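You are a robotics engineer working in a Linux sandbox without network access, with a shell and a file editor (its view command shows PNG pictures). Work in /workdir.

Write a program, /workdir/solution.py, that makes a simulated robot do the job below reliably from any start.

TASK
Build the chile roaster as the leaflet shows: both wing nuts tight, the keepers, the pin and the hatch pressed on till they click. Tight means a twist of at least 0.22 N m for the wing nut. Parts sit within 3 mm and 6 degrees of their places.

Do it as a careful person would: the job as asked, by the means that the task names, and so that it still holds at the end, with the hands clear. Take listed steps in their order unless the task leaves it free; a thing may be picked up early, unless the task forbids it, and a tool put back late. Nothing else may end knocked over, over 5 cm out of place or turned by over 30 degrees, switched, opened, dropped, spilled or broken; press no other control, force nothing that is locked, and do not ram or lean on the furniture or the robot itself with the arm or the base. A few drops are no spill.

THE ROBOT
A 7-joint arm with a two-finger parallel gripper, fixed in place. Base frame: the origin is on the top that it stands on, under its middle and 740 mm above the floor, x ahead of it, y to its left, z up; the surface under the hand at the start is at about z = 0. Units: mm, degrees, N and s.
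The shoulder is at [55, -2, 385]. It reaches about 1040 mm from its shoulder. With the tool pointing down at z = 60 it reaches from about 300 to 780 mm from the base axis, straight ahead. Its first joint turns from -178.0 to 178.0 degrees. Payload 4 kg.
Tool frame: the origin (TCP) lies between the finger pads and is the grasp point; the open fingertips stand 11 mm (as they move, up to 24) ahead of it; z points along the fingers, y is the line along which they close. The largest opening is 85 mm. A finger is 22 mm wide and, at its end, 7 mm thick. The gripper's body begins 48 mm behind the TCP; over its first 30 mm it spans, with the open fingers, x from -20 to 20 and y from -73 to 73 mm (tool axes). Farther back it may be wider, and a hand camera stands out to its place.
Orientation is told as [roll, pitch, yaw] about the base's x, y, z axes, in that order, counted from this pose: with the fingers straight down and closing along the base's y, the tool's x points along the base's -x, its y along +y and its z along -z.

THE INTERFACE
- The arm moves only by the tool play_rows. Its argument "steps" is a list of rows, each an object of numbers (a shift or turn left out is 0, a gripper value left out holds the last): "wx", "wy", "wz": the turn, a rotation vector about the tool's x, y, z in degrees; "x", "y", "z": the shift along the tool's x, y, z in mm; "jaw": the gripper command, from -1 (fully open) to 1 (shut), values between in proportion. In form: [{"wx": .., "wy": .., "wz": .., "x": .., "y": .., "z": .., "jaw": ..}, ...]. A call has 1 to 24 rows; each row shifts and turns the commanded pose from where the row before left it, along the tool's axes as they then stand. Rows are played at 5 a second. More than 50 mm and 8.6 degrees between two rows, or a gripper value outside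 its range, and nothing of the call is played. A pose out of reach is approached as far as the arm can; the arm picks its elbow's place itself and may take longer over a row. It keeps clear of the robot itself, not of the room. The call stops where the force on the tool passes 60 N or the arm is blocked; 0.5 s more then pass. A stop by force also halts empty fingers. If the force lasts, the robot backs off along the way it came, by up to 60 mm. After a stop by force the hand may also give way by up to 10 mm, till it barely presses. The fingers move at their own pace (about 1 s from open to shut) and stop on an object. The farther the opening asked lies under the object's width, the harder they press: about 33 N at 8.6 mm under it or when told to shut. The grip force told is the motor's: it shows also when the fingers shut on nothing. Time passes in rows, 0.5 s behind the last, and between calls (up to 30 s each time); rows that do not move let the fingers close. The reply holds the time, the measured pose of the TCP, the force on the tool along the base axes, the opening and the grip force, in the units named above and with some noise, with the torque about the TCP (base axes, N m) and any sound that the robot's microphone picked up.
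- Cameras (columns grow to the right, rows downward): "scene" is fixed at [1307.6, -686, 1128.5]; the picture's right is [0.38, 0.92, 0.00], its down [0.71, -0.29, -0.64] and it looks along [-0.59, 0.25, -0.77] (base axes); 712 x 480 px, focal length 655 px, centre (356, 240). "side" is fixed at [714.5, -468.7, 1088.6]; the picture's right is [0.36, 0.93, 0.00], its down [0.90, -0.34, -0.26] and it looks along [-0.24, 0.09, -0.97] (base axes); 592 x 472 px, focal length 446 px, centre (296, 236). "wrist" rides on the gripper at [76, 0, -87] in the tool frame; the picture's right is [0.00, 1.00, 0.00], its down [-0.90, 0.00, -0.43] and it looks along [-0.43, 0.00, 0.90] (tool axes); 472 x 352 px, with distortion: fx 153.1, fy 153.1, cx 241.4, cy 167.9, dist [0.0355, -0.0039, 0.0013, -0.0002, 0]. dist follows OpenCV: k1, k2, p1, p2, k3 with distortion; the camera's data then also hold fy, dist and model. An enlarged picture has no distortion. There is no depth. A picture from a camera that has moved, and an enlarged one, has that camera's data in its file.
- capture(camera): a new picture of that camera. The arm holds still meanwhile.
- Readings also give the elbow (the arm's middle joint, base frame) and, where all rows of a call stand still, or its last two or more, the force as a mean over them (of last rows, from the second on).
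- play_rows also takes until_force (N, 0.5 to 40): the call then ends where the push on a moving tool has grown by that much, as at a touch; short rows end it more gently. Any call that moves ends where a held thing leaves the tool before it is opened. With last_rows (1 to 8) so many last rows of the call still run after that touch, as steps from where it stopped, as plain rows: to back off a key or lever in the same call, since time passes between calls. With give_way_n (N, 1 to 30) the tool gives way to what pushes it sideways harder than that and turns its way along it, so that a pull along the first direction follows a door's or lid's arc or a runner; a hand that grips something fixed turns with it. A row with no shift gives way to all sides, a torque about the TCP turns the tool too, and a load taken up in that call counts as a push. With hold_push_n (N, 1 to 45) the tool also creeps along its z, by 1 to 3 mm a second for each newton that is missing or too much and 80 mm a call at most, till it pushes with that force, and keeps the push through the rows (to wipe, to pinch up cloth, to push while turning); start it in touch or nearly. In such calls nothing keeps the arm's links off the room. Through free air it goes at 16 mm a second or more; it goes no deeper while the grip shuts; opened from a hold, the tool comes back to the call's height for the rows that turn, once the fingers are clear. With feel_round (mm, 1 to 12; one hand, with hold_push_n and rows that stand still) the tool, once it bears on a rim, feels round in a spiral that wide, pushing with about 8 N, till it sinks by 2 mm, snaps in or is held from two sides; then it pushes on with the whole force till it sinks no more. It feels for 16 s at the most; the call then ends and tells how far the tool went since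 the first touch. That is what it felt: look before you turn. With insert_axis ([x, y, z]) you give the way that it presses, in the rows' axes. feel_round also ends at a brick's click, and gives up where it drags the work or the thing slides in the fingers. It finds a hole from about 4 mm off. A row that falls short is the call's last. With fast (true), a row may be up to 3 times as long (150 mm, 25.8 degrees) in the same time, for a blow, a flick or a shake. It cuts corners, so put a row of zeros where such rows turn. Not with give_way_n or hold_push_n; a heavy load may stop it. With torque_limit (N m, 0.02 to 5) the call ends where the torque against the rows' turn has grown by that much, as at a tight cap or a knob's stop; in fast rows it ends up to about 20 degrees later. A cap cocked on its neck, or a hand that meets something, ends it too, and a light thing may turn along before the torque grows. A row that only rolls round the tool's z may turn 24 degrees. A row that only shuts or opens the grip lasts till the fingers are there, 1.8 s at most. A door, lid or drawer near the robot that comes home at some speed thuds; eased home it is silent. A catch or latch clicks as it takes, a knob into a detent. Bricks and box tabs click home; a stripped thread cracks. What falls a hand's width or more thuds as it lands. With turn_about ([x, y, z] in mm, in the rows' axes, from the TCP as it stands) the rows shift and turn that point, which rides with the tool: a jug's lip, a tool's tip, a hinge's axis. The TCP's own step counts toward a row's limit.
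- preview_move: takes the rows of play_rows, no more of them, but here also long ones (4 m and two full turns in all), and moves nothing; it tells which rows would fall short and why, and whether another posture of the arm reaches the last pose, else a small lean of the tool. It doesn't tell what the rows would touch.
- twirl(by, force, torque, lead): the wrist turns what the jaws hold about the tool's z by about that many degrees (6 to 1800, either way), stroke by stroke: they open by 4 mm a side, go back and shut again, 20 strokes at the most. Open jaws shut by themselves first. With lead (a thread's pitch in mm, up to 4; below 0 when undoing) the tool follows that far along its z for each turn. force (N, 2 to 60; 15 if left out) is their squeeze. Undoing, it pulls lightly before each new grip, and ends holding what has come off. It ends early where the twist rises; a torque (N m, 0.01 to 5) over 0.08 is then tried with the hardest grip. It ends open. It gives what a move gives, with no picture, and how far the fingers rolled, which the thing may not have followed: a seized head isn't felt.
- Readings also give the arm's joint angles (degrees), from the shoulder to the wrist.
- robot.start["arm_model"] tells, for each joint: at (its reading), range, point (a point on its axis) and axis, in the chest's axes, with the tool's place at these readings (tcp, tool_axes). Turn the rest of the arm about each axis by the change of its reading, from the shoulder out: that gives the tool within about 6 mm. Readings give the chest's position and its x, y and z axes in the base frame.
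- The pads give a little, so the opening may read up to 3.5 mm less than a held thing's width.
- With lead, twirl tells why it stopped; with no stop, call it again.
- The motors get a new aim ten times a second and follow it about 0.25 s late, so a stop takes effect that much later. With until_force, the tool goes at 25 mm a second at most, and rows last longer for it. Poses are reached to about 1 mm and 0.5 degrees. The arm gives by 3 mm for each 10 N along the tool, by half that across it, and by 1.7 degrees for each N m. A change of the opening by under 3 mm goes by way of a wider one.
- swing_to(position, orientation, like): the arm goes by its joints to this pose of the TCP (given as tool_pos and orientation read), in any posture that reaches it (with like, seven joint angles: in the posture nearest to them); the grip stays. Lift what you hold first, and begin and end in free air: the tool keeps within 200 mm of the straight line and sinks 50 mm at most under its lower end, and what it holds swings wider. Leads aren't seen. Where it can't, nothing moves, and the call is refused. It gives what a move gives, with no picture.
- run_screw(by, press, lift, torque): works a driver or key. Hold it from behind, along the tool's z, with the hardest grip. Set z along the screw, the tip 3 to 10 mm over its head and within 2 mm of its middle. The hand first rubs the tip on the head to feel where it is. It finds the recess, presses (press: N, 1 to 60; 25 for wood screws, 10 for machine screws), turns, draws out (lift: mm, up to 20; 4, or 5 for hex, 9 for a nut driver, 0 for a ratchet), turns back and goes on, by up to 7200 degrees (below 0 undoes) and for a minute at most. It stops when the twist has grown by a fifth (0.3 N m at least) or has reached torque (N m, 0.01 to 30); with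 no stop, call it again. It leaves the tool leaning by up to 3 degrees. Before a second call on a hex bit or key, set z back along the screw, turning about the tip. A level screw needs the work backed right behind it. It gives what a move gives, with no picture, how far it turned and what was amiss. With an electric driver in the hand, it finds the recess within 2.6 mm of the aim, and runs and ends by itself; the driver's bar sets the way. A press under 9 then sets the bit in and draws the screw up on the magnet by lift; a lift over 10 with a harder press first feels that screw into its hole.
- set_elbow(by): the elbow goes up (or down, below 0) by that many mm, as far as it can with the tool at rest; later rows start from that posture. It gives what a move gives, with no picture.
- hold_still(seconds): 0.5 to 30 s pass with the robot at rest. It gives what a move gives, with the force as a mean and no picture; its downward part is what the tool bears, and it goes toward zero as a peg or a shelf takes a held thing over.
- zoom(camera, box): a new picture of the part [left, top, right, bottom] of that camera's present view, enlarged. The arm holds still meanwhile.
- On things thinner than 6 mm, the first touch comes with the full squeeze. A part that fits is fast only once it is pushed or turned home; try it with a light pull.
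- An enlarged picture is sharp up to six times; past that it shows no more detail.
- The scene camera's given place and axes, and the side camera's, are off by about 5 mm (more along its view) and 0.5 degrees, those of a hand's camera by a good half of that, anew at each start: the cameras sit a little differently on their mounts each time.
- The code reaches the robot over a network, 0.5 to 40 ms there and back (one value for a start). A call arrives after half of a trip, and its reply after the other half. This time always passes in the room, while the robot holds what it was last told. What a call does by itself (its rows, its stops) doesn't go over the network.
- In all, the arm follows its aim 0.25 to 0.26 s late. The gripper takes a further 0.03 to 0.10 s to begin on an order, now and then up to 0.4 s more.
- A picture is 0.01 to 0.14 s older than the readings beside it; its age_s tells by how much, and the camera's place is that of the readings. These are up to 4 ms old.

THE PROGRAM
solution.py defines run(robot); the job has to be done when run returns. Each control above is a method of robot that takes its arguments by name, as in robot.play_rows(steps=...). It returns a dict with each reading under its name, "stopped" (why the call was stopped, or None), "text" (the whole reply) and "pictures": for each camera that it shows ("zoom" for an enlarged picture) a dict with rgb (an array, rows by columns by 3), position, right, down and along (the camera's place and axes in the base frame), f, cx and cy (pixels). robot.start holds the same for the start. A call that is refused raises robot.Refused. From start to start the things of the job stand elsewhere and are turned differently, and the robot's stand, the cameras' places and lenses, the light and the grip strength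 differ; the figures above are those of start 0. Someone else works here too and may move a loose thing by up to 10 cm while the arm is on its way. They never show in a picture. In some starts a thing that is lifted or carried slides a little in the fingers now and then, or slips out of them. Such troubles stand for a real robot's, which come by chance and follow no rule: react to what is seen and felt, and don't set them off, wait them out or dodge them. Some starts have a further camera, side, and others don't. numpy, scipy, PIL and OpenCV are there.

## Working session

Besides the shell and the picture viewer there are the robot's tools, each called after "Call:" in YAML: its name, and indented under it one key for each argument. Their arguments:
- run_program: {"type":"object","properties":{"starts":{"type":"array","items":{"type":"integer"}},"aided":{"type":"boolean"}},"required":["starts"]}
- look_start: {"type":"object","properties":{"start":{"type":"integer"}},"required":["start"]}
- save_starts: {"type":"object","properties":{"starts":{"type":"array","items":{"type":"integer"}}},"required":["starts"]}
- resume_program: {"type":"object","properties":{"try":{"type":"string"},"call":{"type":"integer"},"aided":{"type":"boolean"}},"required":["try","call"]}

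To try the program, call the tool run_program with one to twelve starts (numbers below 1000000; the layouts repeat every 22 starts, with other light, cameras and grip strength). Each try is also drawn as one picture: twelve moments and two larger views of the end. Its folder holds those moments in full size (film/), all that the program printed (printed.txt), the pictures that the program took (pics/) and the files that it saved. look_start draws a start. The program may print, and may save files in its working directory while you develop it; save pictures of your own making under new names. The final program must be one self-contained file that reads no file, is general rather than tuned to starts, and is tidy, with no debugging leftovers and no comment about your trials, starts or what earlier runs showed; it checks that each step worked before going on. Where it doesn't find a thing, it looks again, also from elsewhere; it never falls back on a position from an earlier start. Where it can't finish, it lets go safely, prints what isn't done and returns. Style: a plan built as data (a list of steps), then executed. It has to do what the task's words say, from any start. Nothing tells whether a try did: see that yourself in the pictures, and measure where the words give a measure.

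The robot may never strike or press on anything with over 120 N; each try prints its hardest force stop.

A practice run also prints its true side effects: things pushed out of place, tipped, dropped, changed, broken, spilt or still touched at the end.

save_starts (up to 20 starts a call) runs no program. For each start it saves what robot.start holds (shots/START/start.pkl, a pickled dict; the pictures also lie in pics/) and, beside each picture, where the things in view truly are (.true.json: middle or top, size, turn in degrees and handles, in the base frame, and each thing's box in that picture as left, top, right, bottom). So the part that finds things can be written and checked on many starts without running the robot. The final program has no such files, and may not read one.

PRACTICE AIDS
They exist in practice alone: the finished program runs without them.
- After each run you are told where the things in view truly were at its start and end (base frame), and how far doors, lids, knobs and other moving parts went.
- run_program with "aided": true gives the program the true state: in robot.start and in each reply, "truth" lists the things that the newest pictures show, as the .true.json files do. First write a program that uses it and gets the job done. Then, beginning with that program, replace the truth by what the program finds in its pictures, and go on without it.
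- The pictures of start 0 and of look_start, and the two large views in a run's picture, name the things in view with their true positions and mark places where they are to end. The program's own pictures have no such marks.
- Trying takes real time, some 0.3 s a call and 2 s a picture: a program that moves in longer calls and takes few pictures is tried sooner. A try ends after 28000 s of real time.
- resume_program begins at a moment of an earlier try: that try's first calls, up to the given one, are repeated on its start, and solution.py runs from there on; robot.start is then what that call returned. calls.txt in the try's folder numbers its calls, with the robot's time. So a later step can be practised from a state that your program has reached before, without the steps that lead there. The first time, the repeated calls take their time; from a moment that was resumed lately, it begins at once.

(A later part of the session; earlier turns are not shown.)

```bash
cd /workdir && ls && wc -l src/*.py
```

```text
dev
pics
runs
shots
solution.py
src
start0
   238 src/a_geometry.py
   152 src/b_models.py
   178 src/c_vision.py
   131 src/d_arm.py
   170 src/e_cell.py
   185 src/f_grips.py
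   208 src/f_search.py
   186 src/g_eyes.py
   160 src/g_survey.py
   224 src/h_skills.py
   186 src/i_nut.py
    89 src/j_plan.py
  2107 total
```

```bash
cd /workdir && cat src/a_geometry.py src/b_models.py
```

```text
import collections
import contextlib
import functools
import heapq
import itertools
import re
from dataclasses import dataclass, field, replace

import cv2
import numpy as np
from scipy.spatial import ConvexHull
from scipy.spatial.transform import Rotation

cv2.setNumThreads(1)

# ----------------------------------------------------------------------------
# Frames: a pose is a 4 x 4 matrix; lengths are in mm and angles in degrees.
# ----------------------------------------------------------------------------

X, Y, Z = np.eye(3)
ORIGIN = np.eye(4)


def shift(*p):
    T = ORIGIN.copy()
    T[:3, 3] = np.ravel(p)
    return T


def turn(axis, angle=1.0):
    T = ORIGIN.copy()
    T[:3, :3] = cv2.Rodrigues(np.radians(np.asarray(axis, float) * angle))[0]
    return T


def turn_about(point, axis, angle=1.0):
    return shift(point) @ turn(axis, angle) @ shift(-np.asarray(point, float))


def inverse(T):
    U = ORIGIN.copy()
    U[:3, :3] = T[:3, :3].T
    U[:3, 3] = -T[:3, :3].T @ T[:3, 3]
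    return U


def apply(T, points):
    return np.asarray(points, float) @ T[:3, :3].T + T[:3, 3]


def rotvec(T):
    return Rotation.from_matrix(T[:3, :3]).as_rotvec(degrees=True)


def norm(v):
    return np.sqrt(np.einsum("...i,...i", v, v))


def cross(a, b):
    (ax, ay, az), (bx, by, bz) = np.transpose(a), np.transpose(b)
    return np.array([ay * bz - az * by, az * bx - ax * bz, ax * by - ay * bx]).T


def unit(v):
    return v / np.maximum(norm(v), 1e-9)[..., None]


def angle_between(a, b):
    return np.degrees(np.arccos(np.clip(np.dot(unit(a), unit(b)), -1, 1)))


def wrap(angle):
    return (angle + 180) % 360 - 180


def frame(y, z, origin=(0, 0, 0)):
    """The pose with this z axis and, as nearly as can be, this y axis."""
    T, z = shift(origin), unit(np.asarray(z, float))
    x = unit(cross(y, z))
    T[:3, :3] = np.array([x, cross(z, x), z]).T
    return T


def placed(T, position):
    """The pose T, moved without turning to the given position."""
    return shift(np.asarray(position, float) - T[:3, 3]) @ T


def blend(A, B, t):
    """The pose a share t of the way from A to B."""
    return placed(A @ turn(rotvec(inverse(A) @ B), t), (1 - t) * A[:3, 3] + t * B[:3, 3])


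def apart(A, B):
    """The distance and the angle between two poses."""
    return norm(A[:3, 3] - B[:3, 3]), norm(rotvec(inverse(A) @ B))


def evenly(items, count):
    return items[np.linspace(0, len(items) - 1, count).astype(int)]


def thinned(poses, angle):
    """The fewest of these poses after the first that lie no more than this angle apart."""
    kept = [poses[0]]
    for pose, following in zip(poses[1:], poses[2:]):
        if apart(kept[-1], following)[1] > angle:
            kept.append(pose)
    return [*kept[1:], poses[-1]]


# ----------------------------------------------------------------------------
# Shapes: unions of convex pieces, with the edges that a camera can see.
# ----------------------------------------------------------------------------


def box(x, y, z):
    return np.array(list(itertools.product(x, y, z)), float)


def prism(outline, axis, span):
    """A convex outline drawn out along the axis with this index."""
    return np.array([np.insert(np.array(p, float), axis, h) for h in span for p in outline])


def circle(radius, centre=(0, 0), n=16):
    a = (np.arange(n) + 0.5) * 2 * np.pi / n
    return np.c_[np.cos(a), np.sin(a)] * radius + centre


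def lathe(profile, axis, centre=(0, 0), n=16):
    """A turned piece from (place along the axis, radius) pairs."""
    return np.vstack([prism(circle(r, centre, n), axis, [h]) for h, r in profile])


def rounded(half_x, half_y, radius):
    ring = circle(radius, n=24)
    return ring + np.sign(ring) * (half_x - radius, half_y - radius)


def mirrored(outline):
    return [(-a, b) for a, b in outline]


class Shape:
    """pieces: (material, corners) pairs; marks: (closed line, normal of its face) pairs."""

    def __init__(self, pieces, marks=(), step=2.5):
        self.pieces = pieces
        self.corners = np.vstack([corners for _, corners in pieces])
        self.low, self.high = self.corners.min(0), self.corners.max(0)
        self.middle, self.radius = (self.low + self.high) / 2, norm(self.high - self.low) / 2
        self.marks, self.step = marks, step
        self.hulls = [ConvexHull(corners) for _, corners in pieces]
        planes = [np.unique(hull.equations.round(4) + 0.0, axis=0) for hull in self.hulls]
        self.planes = np.vstack(planes).astype(np.float32)
        self.first = np.cumsum([0] + [len(p) for p in planes[:-1]])

    def distance(self, points):
        """A lower bound of each point's distance from the shape, negative inside."""
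        height = self.planes[:, :3] @ points.T.astype(np.float32) + self.planes[:, 3:]
        return np.maximum.reduceat(height, self.first).min(0)

    def hides(self, points, eye, slack=0.25):
        """Whether the shape lies between each point and the eye."""
        here = self.planes[:, :3] @ points.T.astype(np.float32) + self.planes[:, 3:] + slack
        there = self.planes[:, :3] @ eye.astype(np.float32)[:, None] + self.planes[:, 3:] + slack
        t = here / np.where(here == there, 1e-9, here - there)
        enter = np.where(here > 0, np.where(there > 0, 2, t), 0)
        leave = np.where((here <= 0) & (there > 0), t, 1)
        return (np.maximum.reduceat(enter, self.first) < np.minimum.reduceat(leave, self.first)).any(0)

    def edges(self):
        """Samples along all edges: point, direction, both face normals, whether sharp, and whether a fine detail."""
        lines = []
        for hull in self.hulls:
            sharp_from = 25 if len(hull.points) < 24 else 60
            for face, others in enumerate(hull.neighbors):
                for k, other in enumerate(others):
                    n1, n2 = hull.equations[[face, other], :3]
                    if other > face and n1 @ n2 < 0.9995:
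                        a, b = hull.points[np.delete(hull.simplices[face], k)]
                        lines.append((a, b, n1, n2, angle_between(n1, n2) > sharp_from, False))
        for line, normal in self.marks:
            fine = np.ptp(line, axis=0).max() < self.radius / 5
            lines += [(a, b, normal, normal, True, fine) for a, b in zip(line, np.roll(line, 1, 0))]
        a, b, n1, n2, sharp, fine = map(np.array, zip(*lines))
        count = np.maximum(1, norm(b - a) // self.step).astype(int)
        i = np.repeat(np.arange(len(a)), count)
        t = np.concatenate([(np.arange(n) + 0.5) / n for n in count])[:, None]
        P, D, n1, n2, sharp = a[i] + t * (b - a)[i], unit(b - a)[i], n1[i], n2[i], sharp[i]
        is_mark = (n1 == n2).all(1)
        side = cross(D, n1)
        inside = sum(self.distance(P + u * n1 + v * side) < 0 for u, v in circle(0.4, n=12))
        seam = (inside == 6) & (np.sum(n1 * n2, 1) < 0.9) | (inside > 10)
        keep = is_mark | ~seam
        return P[keep], D[keep], n1[keep], n2[keep], sharp[keep], fine[i][keep]

    def facing(self, eye):
        """The numbers of the edge samples that face the eye, and which of all samples are on a rim."""
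        P, D, n1, n2, sharp, _ = self.edges
        front1, front2 = np.sum((eye - P) * n1, 1) > 0, np.sum((eye - P) * n2, 1) > 0
        i = np.flatnonzero((front1 != front2) | (sharp & front1))
        return i[norm(cross(D[i], unit(P[i] - eye))) > 0.25], front1 != front2

    def skin(self):
        """Samples over the outer faces: point, normal and material."""
        rng, parts = np.random.default_rng(0), []
        cell = max(self.step, np.sqrt(sum(hull.area for hull in self.hulls) / 900))
        for (material, _), hull in zip(self.pieces, self.hulls):
            corners = hull.points[hull.simplices]
            area = norm(cross(corners[:, 1] - corners[:, 0], corners[:, 2] - corners[:, 0]))
            i = rng.choice(len(area), int(hull.area / cell ** 2) + 4, p=area / area.sum())
            P = np.einsum("nk,nkd->nd", rng.dirichlet((1, 1, 1), len(i)), corners[i])
            parts.append((P, hull.equations[i, :3], np.full(len(i), material)))
        P, N, material = (np.concatenate(column) for column in zip(*parts))
        keep = self.distance(P + 0.3 * N) > 0
        return P[keep], N[keep], material[keep]

    def cloud(self):
        """Points on corners and edges, where a first touch comes."""
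        points = np.vstack([self.corners, self.edges[0]])
        return points[np.unique(points // (1.5 * self.step), axis=0, return_index=True)[1]]


def gap(one, pose, other, other_pose, within):
    """The distance between two placed shapes, if it is under within."""
    least, relative = within, inverse(other_pose) @ pose
    for a, b, T in ((one, other, relative), (other, one, inverse(relative))):
        points = T[:3, :3] @ a.cloud.T + T[:3, 3:]
        near = np.abs(points - b.middle[:, None]) < (b.high - b.middle + within)[:, None]
        near = near[0] & near[1] & near[2]
        if near.any():
            least = min(least, b.distance(points[:, near].T).min())
    return least


# ----------------------------------------------------------------------------
# The parts of the kit, what stands near them, and the robot's own outline.
# ----------------------------------------------------------------------------

PLATE_TOP = 14.0     # upper face of the base
STUD_X = 126.0       # studs, from the middle of the base
STUD_TOP = 31.5
FOOT_TOP = 19.0      # upper face of an upright's foot on the base
FORK_X = 93.0
FORK_TOP = 126.0
KEEPER_Z = 120.0     # lower face of a keeper on its fork
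AXLE_Z = 110.0
HUB_X = 105.0        # inner face of the crank's hub on the axle
HOLE_X = 129.2       # the pin's hole in the axle
AXLE_END = 139.0


def flat(outline, height):
    return prism(outline, 2, [height]), Z


def make_base():
    pieces = [("dark", prism(rounded(155, 70, 15), 2, (10.2, PLATE_TOP)))]
    for s in (-1, 1):
        pieces.append(("steel", lathe([(14, 2.9), (30.5, 2.9), (STUD_TOP, 2.1)], 2, (s * STUD_X, 0), 12)))
        pieces.append(("steel", lathe([(14, 2.9), (35.8, 2.9), (38.2, 2.1)], 2, (s * 64, 0), 12)))
        for t in (-1, 1):
            pieces.append(("steel", lathe([(14, 2.4), (19, 2.4), (22.3, 1.6)], 2, (s * 110, t * 30), 12)))
    return Shape(pieces, [flat(rounded(52.1, 18.1, 12.6), PLATE_TOP)], 4)


def make_upright():
    """Origin: under the stud's hole. The foot points along x."""
    plate = (-35.9, -30.1)
    leg = [(45, 4.8), (16.9, 87.3), (0, 87.3), (0, 82.8), (32.9, 4.8)]
    prong = [(16.9, 87.3), (16.9, 112), (8.3, 112), (4.7, 104), (4.7, 87.3)]
    pieces = [box((-35.9, 20), (-45, 45), (0, 4.8)), box(plate, (-35, 35), (4.8, 17.5)), box(plate, (-16.9, 16.9), (74, 92))]
    pieces += [prism(outline, 0, plate) for outline in (leg, mirrored(leg), prong, mirrored(prong))]
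    holes = [flat(circle(r, centre), 4.8) for r, centre in ((3.6, (0, 0)), (3, (-16, 30)), (3, (-16, -30)))]
    return Shape([("red", piece) for piece in pieces], holes)


def make_nut():
    wing = [(6.6, 3), (11.7, 4.1), (17.8, 12), (17.9, 20.5), (16.8, 22), (12, 22), (6.1, 12.3)]
    pieces = [lathe([(0, 7.6), (12.2, 6.4)], 2, n=20)] + [prism(w, 1, (-1.6, 1.6)) for w in (wing, mirrored(wing))]
    bore = [flat(circle(3.4), 12.2), (prism(circle(3.4), 2, [0]), -Z)]
    return Shape([("steel", piece) for piece in pieces], bore, 1.2)


def make_spreader():
    pieces = [box((-74.9, 74.9), (-26.9, 26.9), (13.9, 16))]
    pieces += [box((-74.9, 74.9), (s * 26.9, s * 24.8), (0, 13.9)) for s in (-1, 1)]
    holes = [circle(3.9, (s * 64, 0), 8) for s in (-1, 1)]
    holes += [circle(3, (12 * i, 14 * j), 8) for i in range(-4, 5) for j in (-1, 0, 1)]
    marks = [flat(hole, 16) for hole in holes] + [(prism(hole, 2, [13.9]), -Z) for hole in holes]
    return Shape([("tan", piece) for piece in pieces], marks, 3)


def make_drum():
    """Origin: the middle of the cage. The square end of the axle points along x."""
    hexagon = [(52.7 * np.cos(a), 52.7 * np.sin(a)) for a in np.radians(np.arange(0, 360, 60))]
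    square = np.vstack([box((103, 135), (-4.1, 4.1), (-4.1, 4.1)), box([AXLE_END], (-3, 3), (-3, 3))])
    pieces = [("mesh", prism(hexagon, 0, (-65, 65))), ("steel", square)]
    for s in (-1, 1):
        pieces.append(("steel", lathe([(s * 65, 7.9), (s * 88.7, 7.9)], 0)))
        pieces.append(("steel", lathe([(s * 88.7, 3.9), (s * 103.5, 3.9)], 0)))
    opening = [(-52.4, -19.1), (52.4, -19.1), (52.4, 19.1), (-52.4, 19.1)]
    return Shape(pieces, [flat(opening, 45.7), flat(circle(2.2, (HOLE_X, 0), 12), 4.1)], 3)


def make_crank():
    """Origin: the hub's inner face. The handle points along x and the arm hangs along -z."""
    bore = [(-5, -5), (5, -5), (5, 5), (-5, 5)]
    handle = [(14.8, 5.8), (22.2, 9.2), (59.2, 9.2), (64, 8.3), (65.5, 6.3)]
    return Shape([("dark", lathe([(0, 10.1), (1, 11.1), (14, 11.1), (15, 10.1)], 0, n=20)),
                  ("dark", box((9.9, 14.8), (-6.8, 6.8), (-56.7, -8))),
                  ("wood", lathe(handle, 0, (0, -50), 20))],
                 [(prism(bore, 0, [0]), -X), (prism(bore, 0, [15]), X)], 2)


def make_pin():
    """Origin: the tip. The head is up."""
    return Shape([("steel", lathe([(0, 1.1), (1.5, 1.7), (14, 1.7)], 2, n=12)),
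                  ("gold", lathe([(14, 4.8), (15, 4.8), (17, 3.4)], 2)),
                  ("gold", lathe([(17, 3.4), (22.5, 3.4)], 2)),
                  ("gold", lathe([(22.5, 3.4), (26.2, 6.9), (35.7, 6.9), (37.2, 6)], 2, n=20))], step=1.2)


def make_hatch():
    return Shape([("steel", box((-57.9, 57.9), (-23.7, 23.7), (6.8, 8.3))),
                  ("steel", box((-51, 51), (-18, 18), (0, 6.8))),
                  ("dark", lathe([(8.3, 4.9), (14, 4.9)], 2)),
                  ("wood", lathe([(14, 7), (16.2, 10), (28.2, 10), (30.1, 8.5)], 2, n=20))])


def make_holder():
    pieces = [box((-35, 35), (-45, 45), (0, 11)), box((-34.7, -21.2), (8.2, 31.8), (11, 92)),
              lathe([(-21.2, 4.2), (13.8, 4.2)], 0, (20, 80)), box((6.2, 23.8), (-38.9, -21.2), (11, 28)),
              box((22.5, 34.9), (8.4, 31.6), (11, 19.3))]
    return Shape([("wood", piece) for piece in pieces], [flat(circle(2.2, (15, -30), 12), 28)])


def make_leaflet():
    """Origin: the middle of the lower edge. The printed side faces -y."""
    lean = shift(0, 0, 2) @ turn(X, 60)
    panels = [(-200 + 101 * i, 8 + 87.5 * j) for i in range(4) for j in (1, 2)] + [(-200, 8)]
    frames = [[(x, y), (x + 101, y), (x + 101, y + 87.5), (x, y + 87.5)] for x, y in panels]
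    frames.append([(-99, 8), (204, 8), (204, 95.5), (-99, 95.5)])
    marks = [(apply(lean, prism(np.array(frame) - (2, 0), 2, [0])), lean[:3, 2]) for frame in frames]
    return Shape([("paper", apply(lean, box((-210, 210), (0, 300), (-3, 0))))], marks, 8)


def tip_reach(width):
    """How far the fingertips stand ahead of the TCP at this opening."""
    return -33.3 + np.sqrt(57.4 ** 2 - (width / 2 - 5.7) ** 2)


@functools.lru_cache(64)
def make_hand(width, whole=True):
    """The gripper in the tool frame at this opening; whole adds the wrist and the cameras."""
    y, z = width / 2, tip_reach(width)
    swing = np.arctan2(36.8, 44.0) - np.arctan2(y - 5.7, z + 33.3) - 0.12
    knuckle = (30.6 + 31.7 * np.cos(swing), -83.5 + 31.7 * np.sin(swing))
    inner, outer = (y + 7.5, z - 44.5), (y + 25.5, z - 51)

    def link(a, b, half):
        return np.vstack([circle(6.3, a, 8), circle(6.3, b, 8)]), half

    finger = [([(y, z), (y + 7, z), (y + 7, z - 37.5), (y, z - 37.5)], 11),
              ([(y + 7, z - 4), (y + 12, z - 7), (y + 14.5, z - 39), (y + 7, z - 39)], 7.5),
              link(inner, outer, 13.5), link((13.2, -77.5), inner, 19.5),
              link(knuckle, outer, 13.5), link((30.6, -83.5), knuckle, 10)]
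    pieces = [prism(side, 0, (-half, half)) for outline, half in finger for side in (outline, mirrored(outline))]
    pieces.append(prism([(20, -63), (44, -86), (38, -104), *mirrored([(20, -63), (44, -86), (38, -104)])], 0, (-20, 20)))
    if whole:
        pieces += [lathe([(-100, 38), (-140, 39), (-310, 44)], 2, n=12), box((62, 96), (-14, 14), (-114, -81)),
                   box((30, 74), (-46, 46), (-190, -140)), box((-53, -30), (-15, 15), (-124, -83))]
    return Shape([("dark", piece) for piece in pieces], step=4)


SHAPES = {
    "base": make_base(), "upright": make_upright(), "nut": make_nut(), "spreader": make_spreader(),
    "drum": make_drum(), "keeper": Shape([("gold", box((-7.6, 7.6), (-21.7, 21.7), (0, 17)))], step=1.5),
    "crank": make_crank(), "pin": make_pin(), "hatch": make_hatch(), "holder": make_holder(),
    "leaflet": make_leaflet(),
    "stand": Shape([("dark", box((-86, 123), (-131, 210), (70, 101))), ("steel", lathe([(0, 105), (70, 105)], 2)),
                    ("dark", lathe([(101, 44), (120, 44)], 2, (-53, 170))),
                    ("dark", lathe([(120, 26), (900, 26)], 2, (-53, 170))),
                    ("steel", lathe([(101, 48), (430, 48)], 2, (60, 0)))], step=8),
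}
```

```bash
cd /workdir && cat src/d_arm.py src/e_cell.py
```

```text
# ----------------------------------------------------------------------------
# The arm: its postures, and the robot's controls told in poses.
# ----------------------------------------------------------------------------

SHOULDER = np.array([60.0, 0.0, 385.0])
UPPER_ARM, FOREARM, WRIST = 420.8, 314.4, 309.5
DOWN = np.diag([-1.0, 1.0, -1.0, 1.0])
LINKS = [Shape([("steel", lathe([(start, 52), (length + 40, 52)], 2, n=8))], step=20)
         for start, length in ((0, UPPER_ARM), (-40, FOREARM))]
MAST_AZIMUTH = 84    # the upper arm keeps to this side of the mast on the stand


class Setback(Exception):
    """Something didn't go as planned; the step may be tried again."""


def link_poses(q):
    """The poses of the upper arm, the forearm and the tool at these joint angles."""
    upper = shift(SHOULDER) @ turn(Z, q[0]) @ turn(Y, q[1])
    fore = upper @ shift(0, 0, UPPER_ARM) @ turn(Z, -q[2]) @ turn(Y, q[3])
    wrist = fore @ shift(0, 0, FOREARM) @ turn(Z, -q[4]) @ turn(Y, q[5])
    return upper, fore, wrist @ turn(Z, 180 - q[6]) @ shift(0, 0, WRIST)


def posture(tool):
    """Joint angles that reach this pose with the elbow as high as the mast allows, or None."""
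    reach = apply(tool, (0, 0, -WRIST)) - SHOULDER
    span, line = norm(reach), unit(reach)
    if not 255 < span < 724 or norm(reach[:2]) < 200:
        return None
    along = (UPPER_ARM ** 2 - FOREARM ** 2 + span ** 2) / (2 * span)
    up = np.sqrt(UPPER_ARM ** 2 - along ** 2) * unit(Z - line * line[2])
    for swivel in range(0, 61, 6):
        elbow = along * line + apply(turn(line, swivel), up)
        q1, q2 = np.degrees(np.arctan2(elbow[1], elbow[0])), angle_between(elbow, Z)
        if q1 < MAST_AZIMUTH:
            break
    else:
        return None
    upper = turn(Z, q1) @ turn(Y, q2)
    fore = (reach - elbow) @ upper[:3, :3]
    q3, q4 = np.degrees(np.arctan2(-fore[1], fore[0])), angle_between(fore, Z)
    M = inverse(upper @ turn(Z, -q3) @ turn(Y, q4)) @ tool
    q5, q6 = -np.degrees(np.arctan2(M[1, 2], M[0, 2])), angle_between(M[:3, 2], Z)
    q7 = -np.degrees(np.arctan2(-M[2, 1], M[2, 0]))
    if abs(q5) > 110:
        q5, q6, q7 = wrap(q5 + 180), -q6, wrap(q7 + 180)
    return np.array([q1, q2, q3, q4, q5, q6, q7]) if abs(q6) < 112 and abs(q7) < 166 else None


def roll(q):
    """How far the hand is rolled from the forearm."""
    return q[6] + q[4] * np.cos(np.radians(q[5]))


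def jaw_for(width):
    return float(np.clip(1 - width / 42.5, -1, 1))


class Arm:
    """pose is the measured pose of the tool and aim the commanded one."""

    def __init__(self, robot):
        self.robot, self.sounds = robot, []
        self.take(robot.start)

    @property
    def is_empty(self):
        """Whether the fingers have shut on nothing."""
        return self.width < 1.5

    def take(self, reply, aim=None):
        self.reply, self.stopped = reply, reply["stopped"]
        self.pose = shift(reply["tool_pos"])
        self.pose[:3, :3] = Rotation.from_euler("xyz", reply["orientation"], degrees=True).as_matrix() @ DOWN[:3, :3]
        self.aim = self.pose if aim is None or self.stopped else aim
        self.joints, self.width = np.array(reply["joint angles"]), reply["width"]
        self.force = np.array(reply.get("mean force", reply["ft_force"]))
        self.torque = np.array(reply["wrist_torque"])
        self.sounds += [word for line in reply["text"].splitlines() if line.startswith("heard:") for word in re.findall("[a-z]+", line[6:])]

    def follow(self, poses, rest=0, widths=(), **options):
        """Plays one row to each pose, the first ones with these openings; returns whether none was stopped."""
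        poses, rows = [self.aim, *poses] + [poses[-1]] * rest, []
        for before, after in zip(poses, poses[1:]):
            step = inverse(before) @ after
            rows.append(dict(zip(("x", "y", "z", "wx", "wy", "wz"), np.r_[step[:3, 3], rotvec(step)].round(4).tolist())))
        for row, width in zip(rows, widths):
            row["jaw"] = jaw_for(width)
        for first in range(0, len(rows), 24):
            self.take(self.robot.play_rows(steps=rows[first:first + 24], **options), poses[:first + 25][-1])
            if self.stopped:
                return False
        return True

    def line(self, goal, stride=35.0, rest=0, **options):
        distance, angle = apart(self.aim, goal)
        count = int(max(distance / stride, angle / 8.2)) + 1
        return self.follow([blend(self.aim, goal, (i + 1) / count) for i in range(count)], rest, **options)

    def move(self, goal, stride=35.0, rest=0, **options):
        """A straight move that is expected to meet nothing."""
        if not self.line(goal, stride, rest, **options):
            raise Setback(f"a move was stopped ({self.stopped})")

    def swing(self, goal, like):
        orientation = Rotation.from_matrix((goal @ DOWN)[:3, :3]).as_euler("xyz", degrees=True)
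        try:
            self.take(self.robot.swing_to(position=goal[:3, 3].tolist(), orientation=orientation.tolist(),
                                          like=like.tolist()), goal)
        except self.robot.Refused:
            return False
        if self.stopped:
            raise Setback(f"a swing was stopped ({self.stopped})")
        return True

    def open(self, width):
        self.take(self.robot.play_rows(steps=[{"jaw": jaw_for(width)}]), self.aim)

    def shut(self):
        self.open(0)

    def press(self, way, force, rows=5, **options):
        """Pushes along way with this force."""
        axis = (way @ self.aim[:3, :3]).tolist()
        self.take(self.robot.play_rows(steps=[{"z": 0}] * rows, hold_push_n=force, insert_axis=axis, **options))

    def links(self):
        return list(zip(LINKS, link_poses(self.joints)))


# ----------------------------------------------------------------------------
# The work cell: where things are, what is free, and how the hand gets about.
# ----------------------------------------------------------------------------


@dataclass(eq=False)
class Thing:
    """host is what it is fitted to, if anything."""
    kind: str
    pose: np.ndarray
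    host: object = None

    @property
    def shape(self):
        return SHAPES[self.kind]

    @property
    def middle(self):
        return apply(self.pose, self.shape.middle)

    @property
    def corners(self):
        return apply(self.pose, self.shape.corners)

    @property
    def lies_flat(self):
        """Whether it is in one of its usual rests on the table."""
        rests = FIRM_RESTS[self.kind] + OTHER_RESTS[self.kind]
        return any(norm(rest[2, :3] - self.pose[2, :3]) < 0.03 and abs(rest[2, 3] - self.pose[2, 3]) < 1.5 for rest in rests)


def lowest(shapes):
    return min(apply(pose, shape.corners)[:, 2].min() for shape, pose in shapes)


def hand_at(width, whole=True):
    return make_hand(int(np.clip(round(width), 0, 85)), whole)


class Cell:
    """held is the thing in the fingers and in_hand its pose in the tool frame."""

    def __init__(self, robot):
        self.robot, self.arm = robot, Arm(robot)
        self.things = [Thing("stand", np.eye(4))]
        self.held, self.in_hand, self.table = None, None, None

    def every(self, kind):
        return [thing for thing in self.things if thing.kind == kind]

    def one(self, kind):
        return self.every(kind)[0]

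    def scenery(self, *but):
        return [(thing.shape, thing.pose) for thing in self.things if thing not in but]

    def move(self, thing, pose):
        """Notes a new pose of a thing, and so of all that is fitted to it."""
        for other in self.things:
            if other.host is thing:
                self.move(other, pose @ inverse(thing.pose) @ other.pose)
        thing.pose = pose

    def moving(self, tool):
        """The shapes that go along with the tool."""
        shapes = [(hand_at(self.arm.width), tool)]
        return shapes + [(self.held.shape, tool @ self.in_hand)] if self.held else shapes

    def room(self, shapes, within, skip=()):
        """How near these shapes come to anything on the table, if nearer than within."""
        things = [thing for thing in self.things if thing is not self.held and thing not in skip]
        middles, radii = np.array([thing.middle for thing in things]), [thing.shape.radius for thing in things]
        for shape, pose in shapes:
            for i in np.flatnonzero(shape.distance(apply(inverse(pose), middles)) - radii < within):
                within = gap(shape, pose, things[i].shape, things[i].pose, within)
                if within <= 0:
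                    return within
        return within

    def free_spots(self, thing, count=3):
        """Clear places on the table within easy reach, each with a cost."""
        grid = np.mgrid[-200:800:25, -700:700:25].reshape(2, -1).T
        grid = grid[(grid @ self.table[:, :2].T + self.table[:, 2]).max(1) < -10]
        points = np.c_[grid, np.full(len(grid), 12)]
        room = np.min([other.shape.distance(apply(inverse(other.pose), points)) for other in self.things if other is not thing], 0)
        room -= thing.shape.radius
        cost = np.where(room > 12, np.maximum(0, 70 - room) / 25 + ((norm(grid - SHOULDER[:2]) - 500) / 170) ** 2, np.inf)
        spots = []
        while len(spots) < count and cost.min() < np.inf:
            spots.append((cost.min(), grid[cost.argmin()]))
            cost[norm(grid - spots[-1][1]) < 120] = np.inf
        return spots

    def behind(self, points):
        """How far the points reach into the unseen room behind the leaflet."""
        depths = apply(inverse(self.one("leaflet").pose), [SHOULDER, *points])[:, 1]
        return depths[1:].max() - max(depths[0] + 60, 110)

    def arm_is_free(self, q, allowance=0.0):
        fore = link_poses(q)[1]
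        return self.behind([fore[:3, 3]]) < allowance and lowest([(LINKS[1], fore)]) > 20 and self.room([(LINKS[1], fore)], 12) >= 12

    def can_reach(self, tool):
        q = posture(tool)
        return q is not None and self.arm_is_free(q) and self.behind(apply(tool, [(0, 0, 0), (0, 0, -WRIST)])) < 0

    def line_is_free(self, start, goal):
        """Whether a straight move keeps clear; at its ends it may be as near to things as they are."""
        distance, angle = apart(start, goal)
        ends = [self.room(self.moving(end), 12) for end in (start, goal)]
        for t in np.linspace(0, 1, int(distance / 15 + angle / 8) + 3)[1:-1]:
            margin = min(12, ends[0] + 0.05 * t * distance, ends[1] + 0.05 * (1 - t) * distance) - 1
            shapes = self.moving(blend(start, goal, t))
            if self.room(shapes, 12) < margin or lowest(shapes) < -1:
                return False
        return True

    def above(self, tool, level):
        """A pose within reach from which this one is a free straight move, with all over this level."""
        rise = max(0.0, level - lowest(self.moving(tool)))
        if rise == 0 and self.room(self.moving(tool), 22) >= 22:
            return tool
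        outward = unit((tool[:3, 3] - SHOULDER) * (1, 1, 0))
        back = -tool[:3, 2] * (1, 1, 0)
        aside = cross(Z, outward)
        for offset in (0 * X, rise * back, 40 * outward, -40 * outward, 90 * outward, -90 * outward,
                       -60 * aside, 60 * aside, 90 * (outward - aside), -160 * outward, 160 * outward):
            top = shift(offset + rise * Z) @ tool
            if self.can_reach(top) and self.room(self.moving(top), 22) >= 22 and self.line_is_free(tool, top):
                return top
        return None

    def swing_is_free(self, path):
        allowance = max(0.0, self.behind([link_poses(path[0])[1][:3, 3]]) + 10)
        for q in path:
            shapes = self.moving(link_poses(q)[2])
            if lowest(shapes) < 30 or self.room(shapes, 18) < 18 or not self.arm_is_free(q, allowance):
                return False
        return True

    def travel(self, goal, rest=2):
        """Takes the tool to the goal: straight if that is near and free, else up, across and down."""
        arm = self.arm
        distance, angle = apart(arm.pose, goal)
        if distance < 170 and angle < 125 and abs(arm.joints[2]) < 40 and self.line_is_free(arm.pose, goal):
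            path = [arm.joints] + [posture(blend(arm.pose, goal, t)) for t in (0.25, 0.5, 0.75, 1)]
            if all(q is not None for q in path) and np.abs(np.diff([roll(q) for q in path])).max() < 75:
                return arm.move(goal, rest=rest)
        for level in range(135 if distance > 150 else 55, 420, 40):
            here, there = self.above(arm.pose, level), self.above(goal, level)
            if here is None or there is None or posture(there) is None:
                continue
            first, last = posture(here), posture(there)
            if first is None or abs(first[6] - arm.joints[6]) > 90 or here is arm.pose:
                first = arm.joints
            if self.swing_is_free(np.linspace(first, last, int(np.abs(last - first).max() / 5) + 2)):
                break
        else:
            raise Setback("there is no free way for the arm")
        if here is not arm.pose:
            arm.move(here)
        first = arm.joints
        for q in np.linspace(first, last, int(abs(last[0] - first[0]) / 50) + 2)[1:]:
            if not arm.swing(link_poses(q)[2], q):
                for step in np.linspace(first, q, int(np.abs(q - first).max() / 25) + 2)[1:]:
                    arm.move(link_poses(step)[2])
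            first = q
        arm.move(goal, rest=rest)
```

```bash
cd /workdir && cat src/f_grips.py
```

```text
# ----------------------------------------------------------------------------
# How parts rest and are gripped, and the search for grips that lead a part to its place.
# ----------------------------------------------------------------------------

STAND_OFF = 70.0     # the hand comes in along its fingers from this far
REGRIP_COST = 12.0


def resting(kind, down):
    """The pose over the origin of a part that lies on the face of its hull nearest to this direction."""
    shape = SHAPES[kind]
    faces = ConvexHull(shape.corners).equations[:, :3]
    down = faces[np.argmax(faces @ unit(np.array(down, float)))] if np.count_nonzero(down) > 1 else down
    pose = turn(unit(cross(down, -Z) + 1e-6 * X), angle_between(down, -Z)) @ shift(-shape.middle)
    return shift(0, 0, -lowest([(shape, pose)])) @ pose


def make_rests():
    """For each part, the firm poses that it may be put down in, and others that it may be found in."""
    faces = {
        "upright": ([-Z, -X, (0, 0.97, 0.25), (0, -0.97, 0.25)], [(0.9, 0, 0.45)]),
        "nut": ([-Z], [(0.3, 0.95, 0.1), (-0.3, 0.95, 0.1), Y, Z]),
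        "spreader": ([-Z, Z, Y], []),
        "drum": ([-Z, Z, *((0, s * 0.87, t * 0.5) for s in (-1, 1) for t in (-1, 1))], []),
        "keeper": ([-Z, Z, X], [Y]),
        "crank": ([(0.02, 1, -0.04), (0.02, -1, -0.04)], [-Z, -X]),
        "pin": ([X], [-Z, Z]),
        "hatch": ([-Z], [(0, 0.8, 0.6), (0.4, 0, 0.9)]),
    }
    firm, other = ({kind: [resting(kind, down) for down in groups[i]] for kind, groups in faces.items()} for i in (0, 1))
    standing = ("base", "holder", "leaflet")
    return firm | {kind: [ORIGIN] for kind in standing}, other | {kind: [] for kind in standing}


FIRM_RESTS, OTHER_RESTS = make_rests()


@dataclass(eq=False)
class Grip:
    """pose: the tool in the part's frame. Only a grip that is exact serves to fit the part."""
    pose: np.ndarray
    width: float
    spare: float
    cost: float
    exact: bool


def grips(centre, across, toward, width, depths, leans=range(-165, 181, 15), sides=(0,), spare=(22, 10), cost=0.0, exact=True):
    """Grips that close along across, with the fingertips each of the depths past the centre."""
    for sign, lean, side, (i, depth), (j, extra) in itertools.product((1, -1), leans, sides, enumerate(depths), enumerate(spare)):
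        pose = frame(sign * across, apply(turn(across, lean), toward), centre) @ shift(side, 0, depth - tip_reach(width))
        yield Grip(pose, width, min(extra, 85 - width), cost + 0.6 * i + 0.8 * j + abs(side) / 8, exact)


def round_grips(centre, axis, width, depths, **options):
    """The grips across a round piece, from all sides."""
    first = cross(axis, Y)
    return [grip for angle in range(0, 180, 30) for grip in grips(centre, apply(turn(axis, angle), first), -axis, width, depths, **options)]


def make_grips():
    edgewise = (0, -7, 7)
    return {
        "upright": [*grips((-33, 0, 85), X, -Z, 5.8, (14,), spare=(30, 14)),
                    *grips((-33, 0, 100), Y, -Z, 33.8, (10, 1), cost=2, exact=False),
                    *grips((6, 0, 2.4), Z, -X, 4.8, (12,), range(-60, 61, 15), exact=False),
                    *(grip for s in (-1, 1) for grip in grips((-2, s * 30, 2.4), Z, -s * Y, 4.8, (10,), range(-90, 91, 15), exact=False))],
        "nut": [*grips((0, 0, 8), Y, -Z, 14, (5, 1, -3), range(-60, 61, 15)),
                *grips((0, 0, 16), X, -Z, 35.6, (10, 4), sides=edgewise, cost=0.5)],
        "spreader": [grip for x in (0, -16, 16) for grip in grips((x, 0, 9), Y, -Z, 53.8, (6, 2, -2), cost=abs(x) / 30)]
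        + [grip for s in (-1, 1) for grip in grips((0, s * 16, 8), Z, -s * Y, 16, (6,), range(-60, 61, 15), exact=False)],
        "drum": [grip for s in (-1, 1) for grip in grips((s * 58.7, 0, 45.7), X, -Z, 12.6, (26, 16), range(-20, 21, 10), spare=(20, 10))]
        + [grip for s in (-1, 1) for grip in round_grips((s * 78, 0, 0), X, 15.8, (9,), leans=(-90, 90), cost=3, exact=False)],
        "keeper": [*grips((0, 0, 10), Y, -Z, 43.8, (7, 3), sides=edgewise),
                   *grips((0, 0, 10), X, -Z, 15.2, (7, 3), sides=edgewise, cost=0.5),
                   *grips((0, 0, 8.5), Z, X, 17, (5,), exact=False)],
        "crank": [*round_grips((10, 0, 0), X, 22.2, (8, 4), leans=(-90, -75, -60, -45, 45, 60, 75, 90)),
                  *round_grips((38, 0, -50), X, 18.4, (7, 3), leans=range(-105, 106, 15), cost=1),
                  *round_grips((54, 0, -50), X, 18.4, (10, 5), leans=range(-60, 61, 15), cost=1.5)],
        "pin": round_grips((0, 0, 31), Z, 14, (7, 3.5), sides=edgewise) + round_grips((0, 0, 28.5), Z, 14, (5,), cost=1),
        "hatch": round_grips((0, 0, 22), Z, 20, (10, 6, 2), leans=range(-75, 76, 15))
        + [*grips((0, 0, 7), Y, -Z, 47.4, (5,), sides=(0, -20, 20), cost=2, exact=False)],
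    }


GRIPS = make_grips()


@functools.cache
def suits(kind, grip):
    """Whether the shut hand keeps off the rest of the part; the drum is hollow."""
    return kind == "drum" and grip.exact or gap(hand_at(grip.width + 1), grip.pose, SHAPES[kind], ORIGIN, 1) > -0.2


@dataclass(eq=False)
class Station:
    """A part's place in its host's frame, the direction that it comes in along, and how far it goes in."""
    host: Thing
    place: np.ndarray
    along: np.ndarray = field(default_factory=lambda: -Z)
    stroke: float = 25.0
    cost: float = 0.0

    @property
    def pose(self):
        return self.host.pose @ self.place

    @property
    def way(self):
        return self.host.pose[:3, :3] @ self.along


def awkwardness(cell, thing, station, grip, least=1.4):
    """How tight or strained it is to hold the thing at the station with this grip; None if under least mm are left."""
    tool = station.pose @ grip.pose
    shut, opened = hand_at(grip.width + 1), hand_at(grip.width + grip.spare)
    if lowest([(shut, tool), (opened, tool)]) < least:
        return None
    back, lifted = tool @ shift(0, 0, -STAND_OFF), shift(-station.way * (station.stroke + 15)) @ tool
    postures = [posture(pose) for pose in (tool, back, lifted)]
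    if any(q is None or abs(q[6] - postures[0][6]) > 70 for q in postures):
        return None
    shapes = [(opened, tool + t * (back - tool)) for t in (0, 0.25, 0.5, 1)] + [(shut, tool + t * (lifted - tool)) for t in (0, 0.5, 1)]
    room = cell.room(shapes, 10, [thing])
    if room < least or not all(cell.arm_is_free(q) for q in postures[:2]):
        return None
    q = postures[0]
    return (10 - room) ** 2 / 25 + max(0, abs(q[6]) - 135) / 25 + max(0, 28 - q[3]) / 20 + abs(q[2]) / 50


def find_route(cell, thing, start, stops, goals):
    """The easiest way from start to one of the goals: its cost, its first grip and the station that this leads to.

    The search runs over grips and stations in turn; what a link really costs is worked out when its turn comes.
    """
    family = GRIPS[thing.kind]
    fingers, own = np.array([grip.pose[:3, 2] for grip in family]), np.array([grip.cost for grip in family])
    order, queue, done = itertools.count(), [], set()

    @functools.cache
    def leaning(station):
        lean = np.degrees(np.arccos(np.clip(-fingers @ station.pose[2, :3], -1, 1)))
        return np.where(lean < (92 if station in goals else 66), (lean / 32) ** 2 + station.cost, np.inf)

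    def links(node, cost):
        """The links that lead on from a station or a grip's number, the most promising first."""
        if isinstance(node, Station):
            costs = cost + leaning(node) + own
            for i in np.argsort(costs + to_goal):
                yield costs[i] + to_goal[i], costs[i], i, node, i
        else:
            for group, extra in ((goals * family[node].exact, 0), (stops, REGRIP_COST)):
                for station in sorted(group, key=lambda station: leaning(station)[node]):
                    if leaning(station)[node] < np.inf:
                        yield (cost + extra + leaning(station)[node],) * 2 + (station, station, node)

    def offer(source, path):
        link = next(source, None)
        if link is not None and link[0] < 4 * REGRIP_COST:
            heapq.heappush(queue, (link[0], next(order), *link[1:], path, source))

    to_goal = np.min([leaning(goal) for goal in goals], 0) + [0 if grip.exact else np.inf for grip in family]
    to_goal = np.minimum(to_goal, REGRIP_COST)
    offer(links(start, 0.0), ())
    done.add(start)
    best = (np.inf,)
    for tries in itertools.count():
        if not queue or queue[0][0] > best[0] - tries / 120:
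            break
        total, _, cost, node, station, i, path, source = heapq.heappop(queue)
        if source is not None:
            offer(source, path)
            extra = awkwardness(cell, thing, station, family[i]) if node not in done and suits(thing.kind, family[i]) else None
            if extra is not None and node in goals:
                best = min(best, (cost + extra, next(order), family[path[0]], (*path, node)[1]))
            elif extra is not None:
                heapq.heappush(queue, (total + extra, next(order), cost + extra, node, station, i, path, None))
        elif node not in done:
            done.add(node)
            offer(links(node, cost), (*path, node))
    if best[0] == np.inf:
        raise Setback(f"no grip leads the {thing.kind} to its place")
    return best[0], *best[2:]
```

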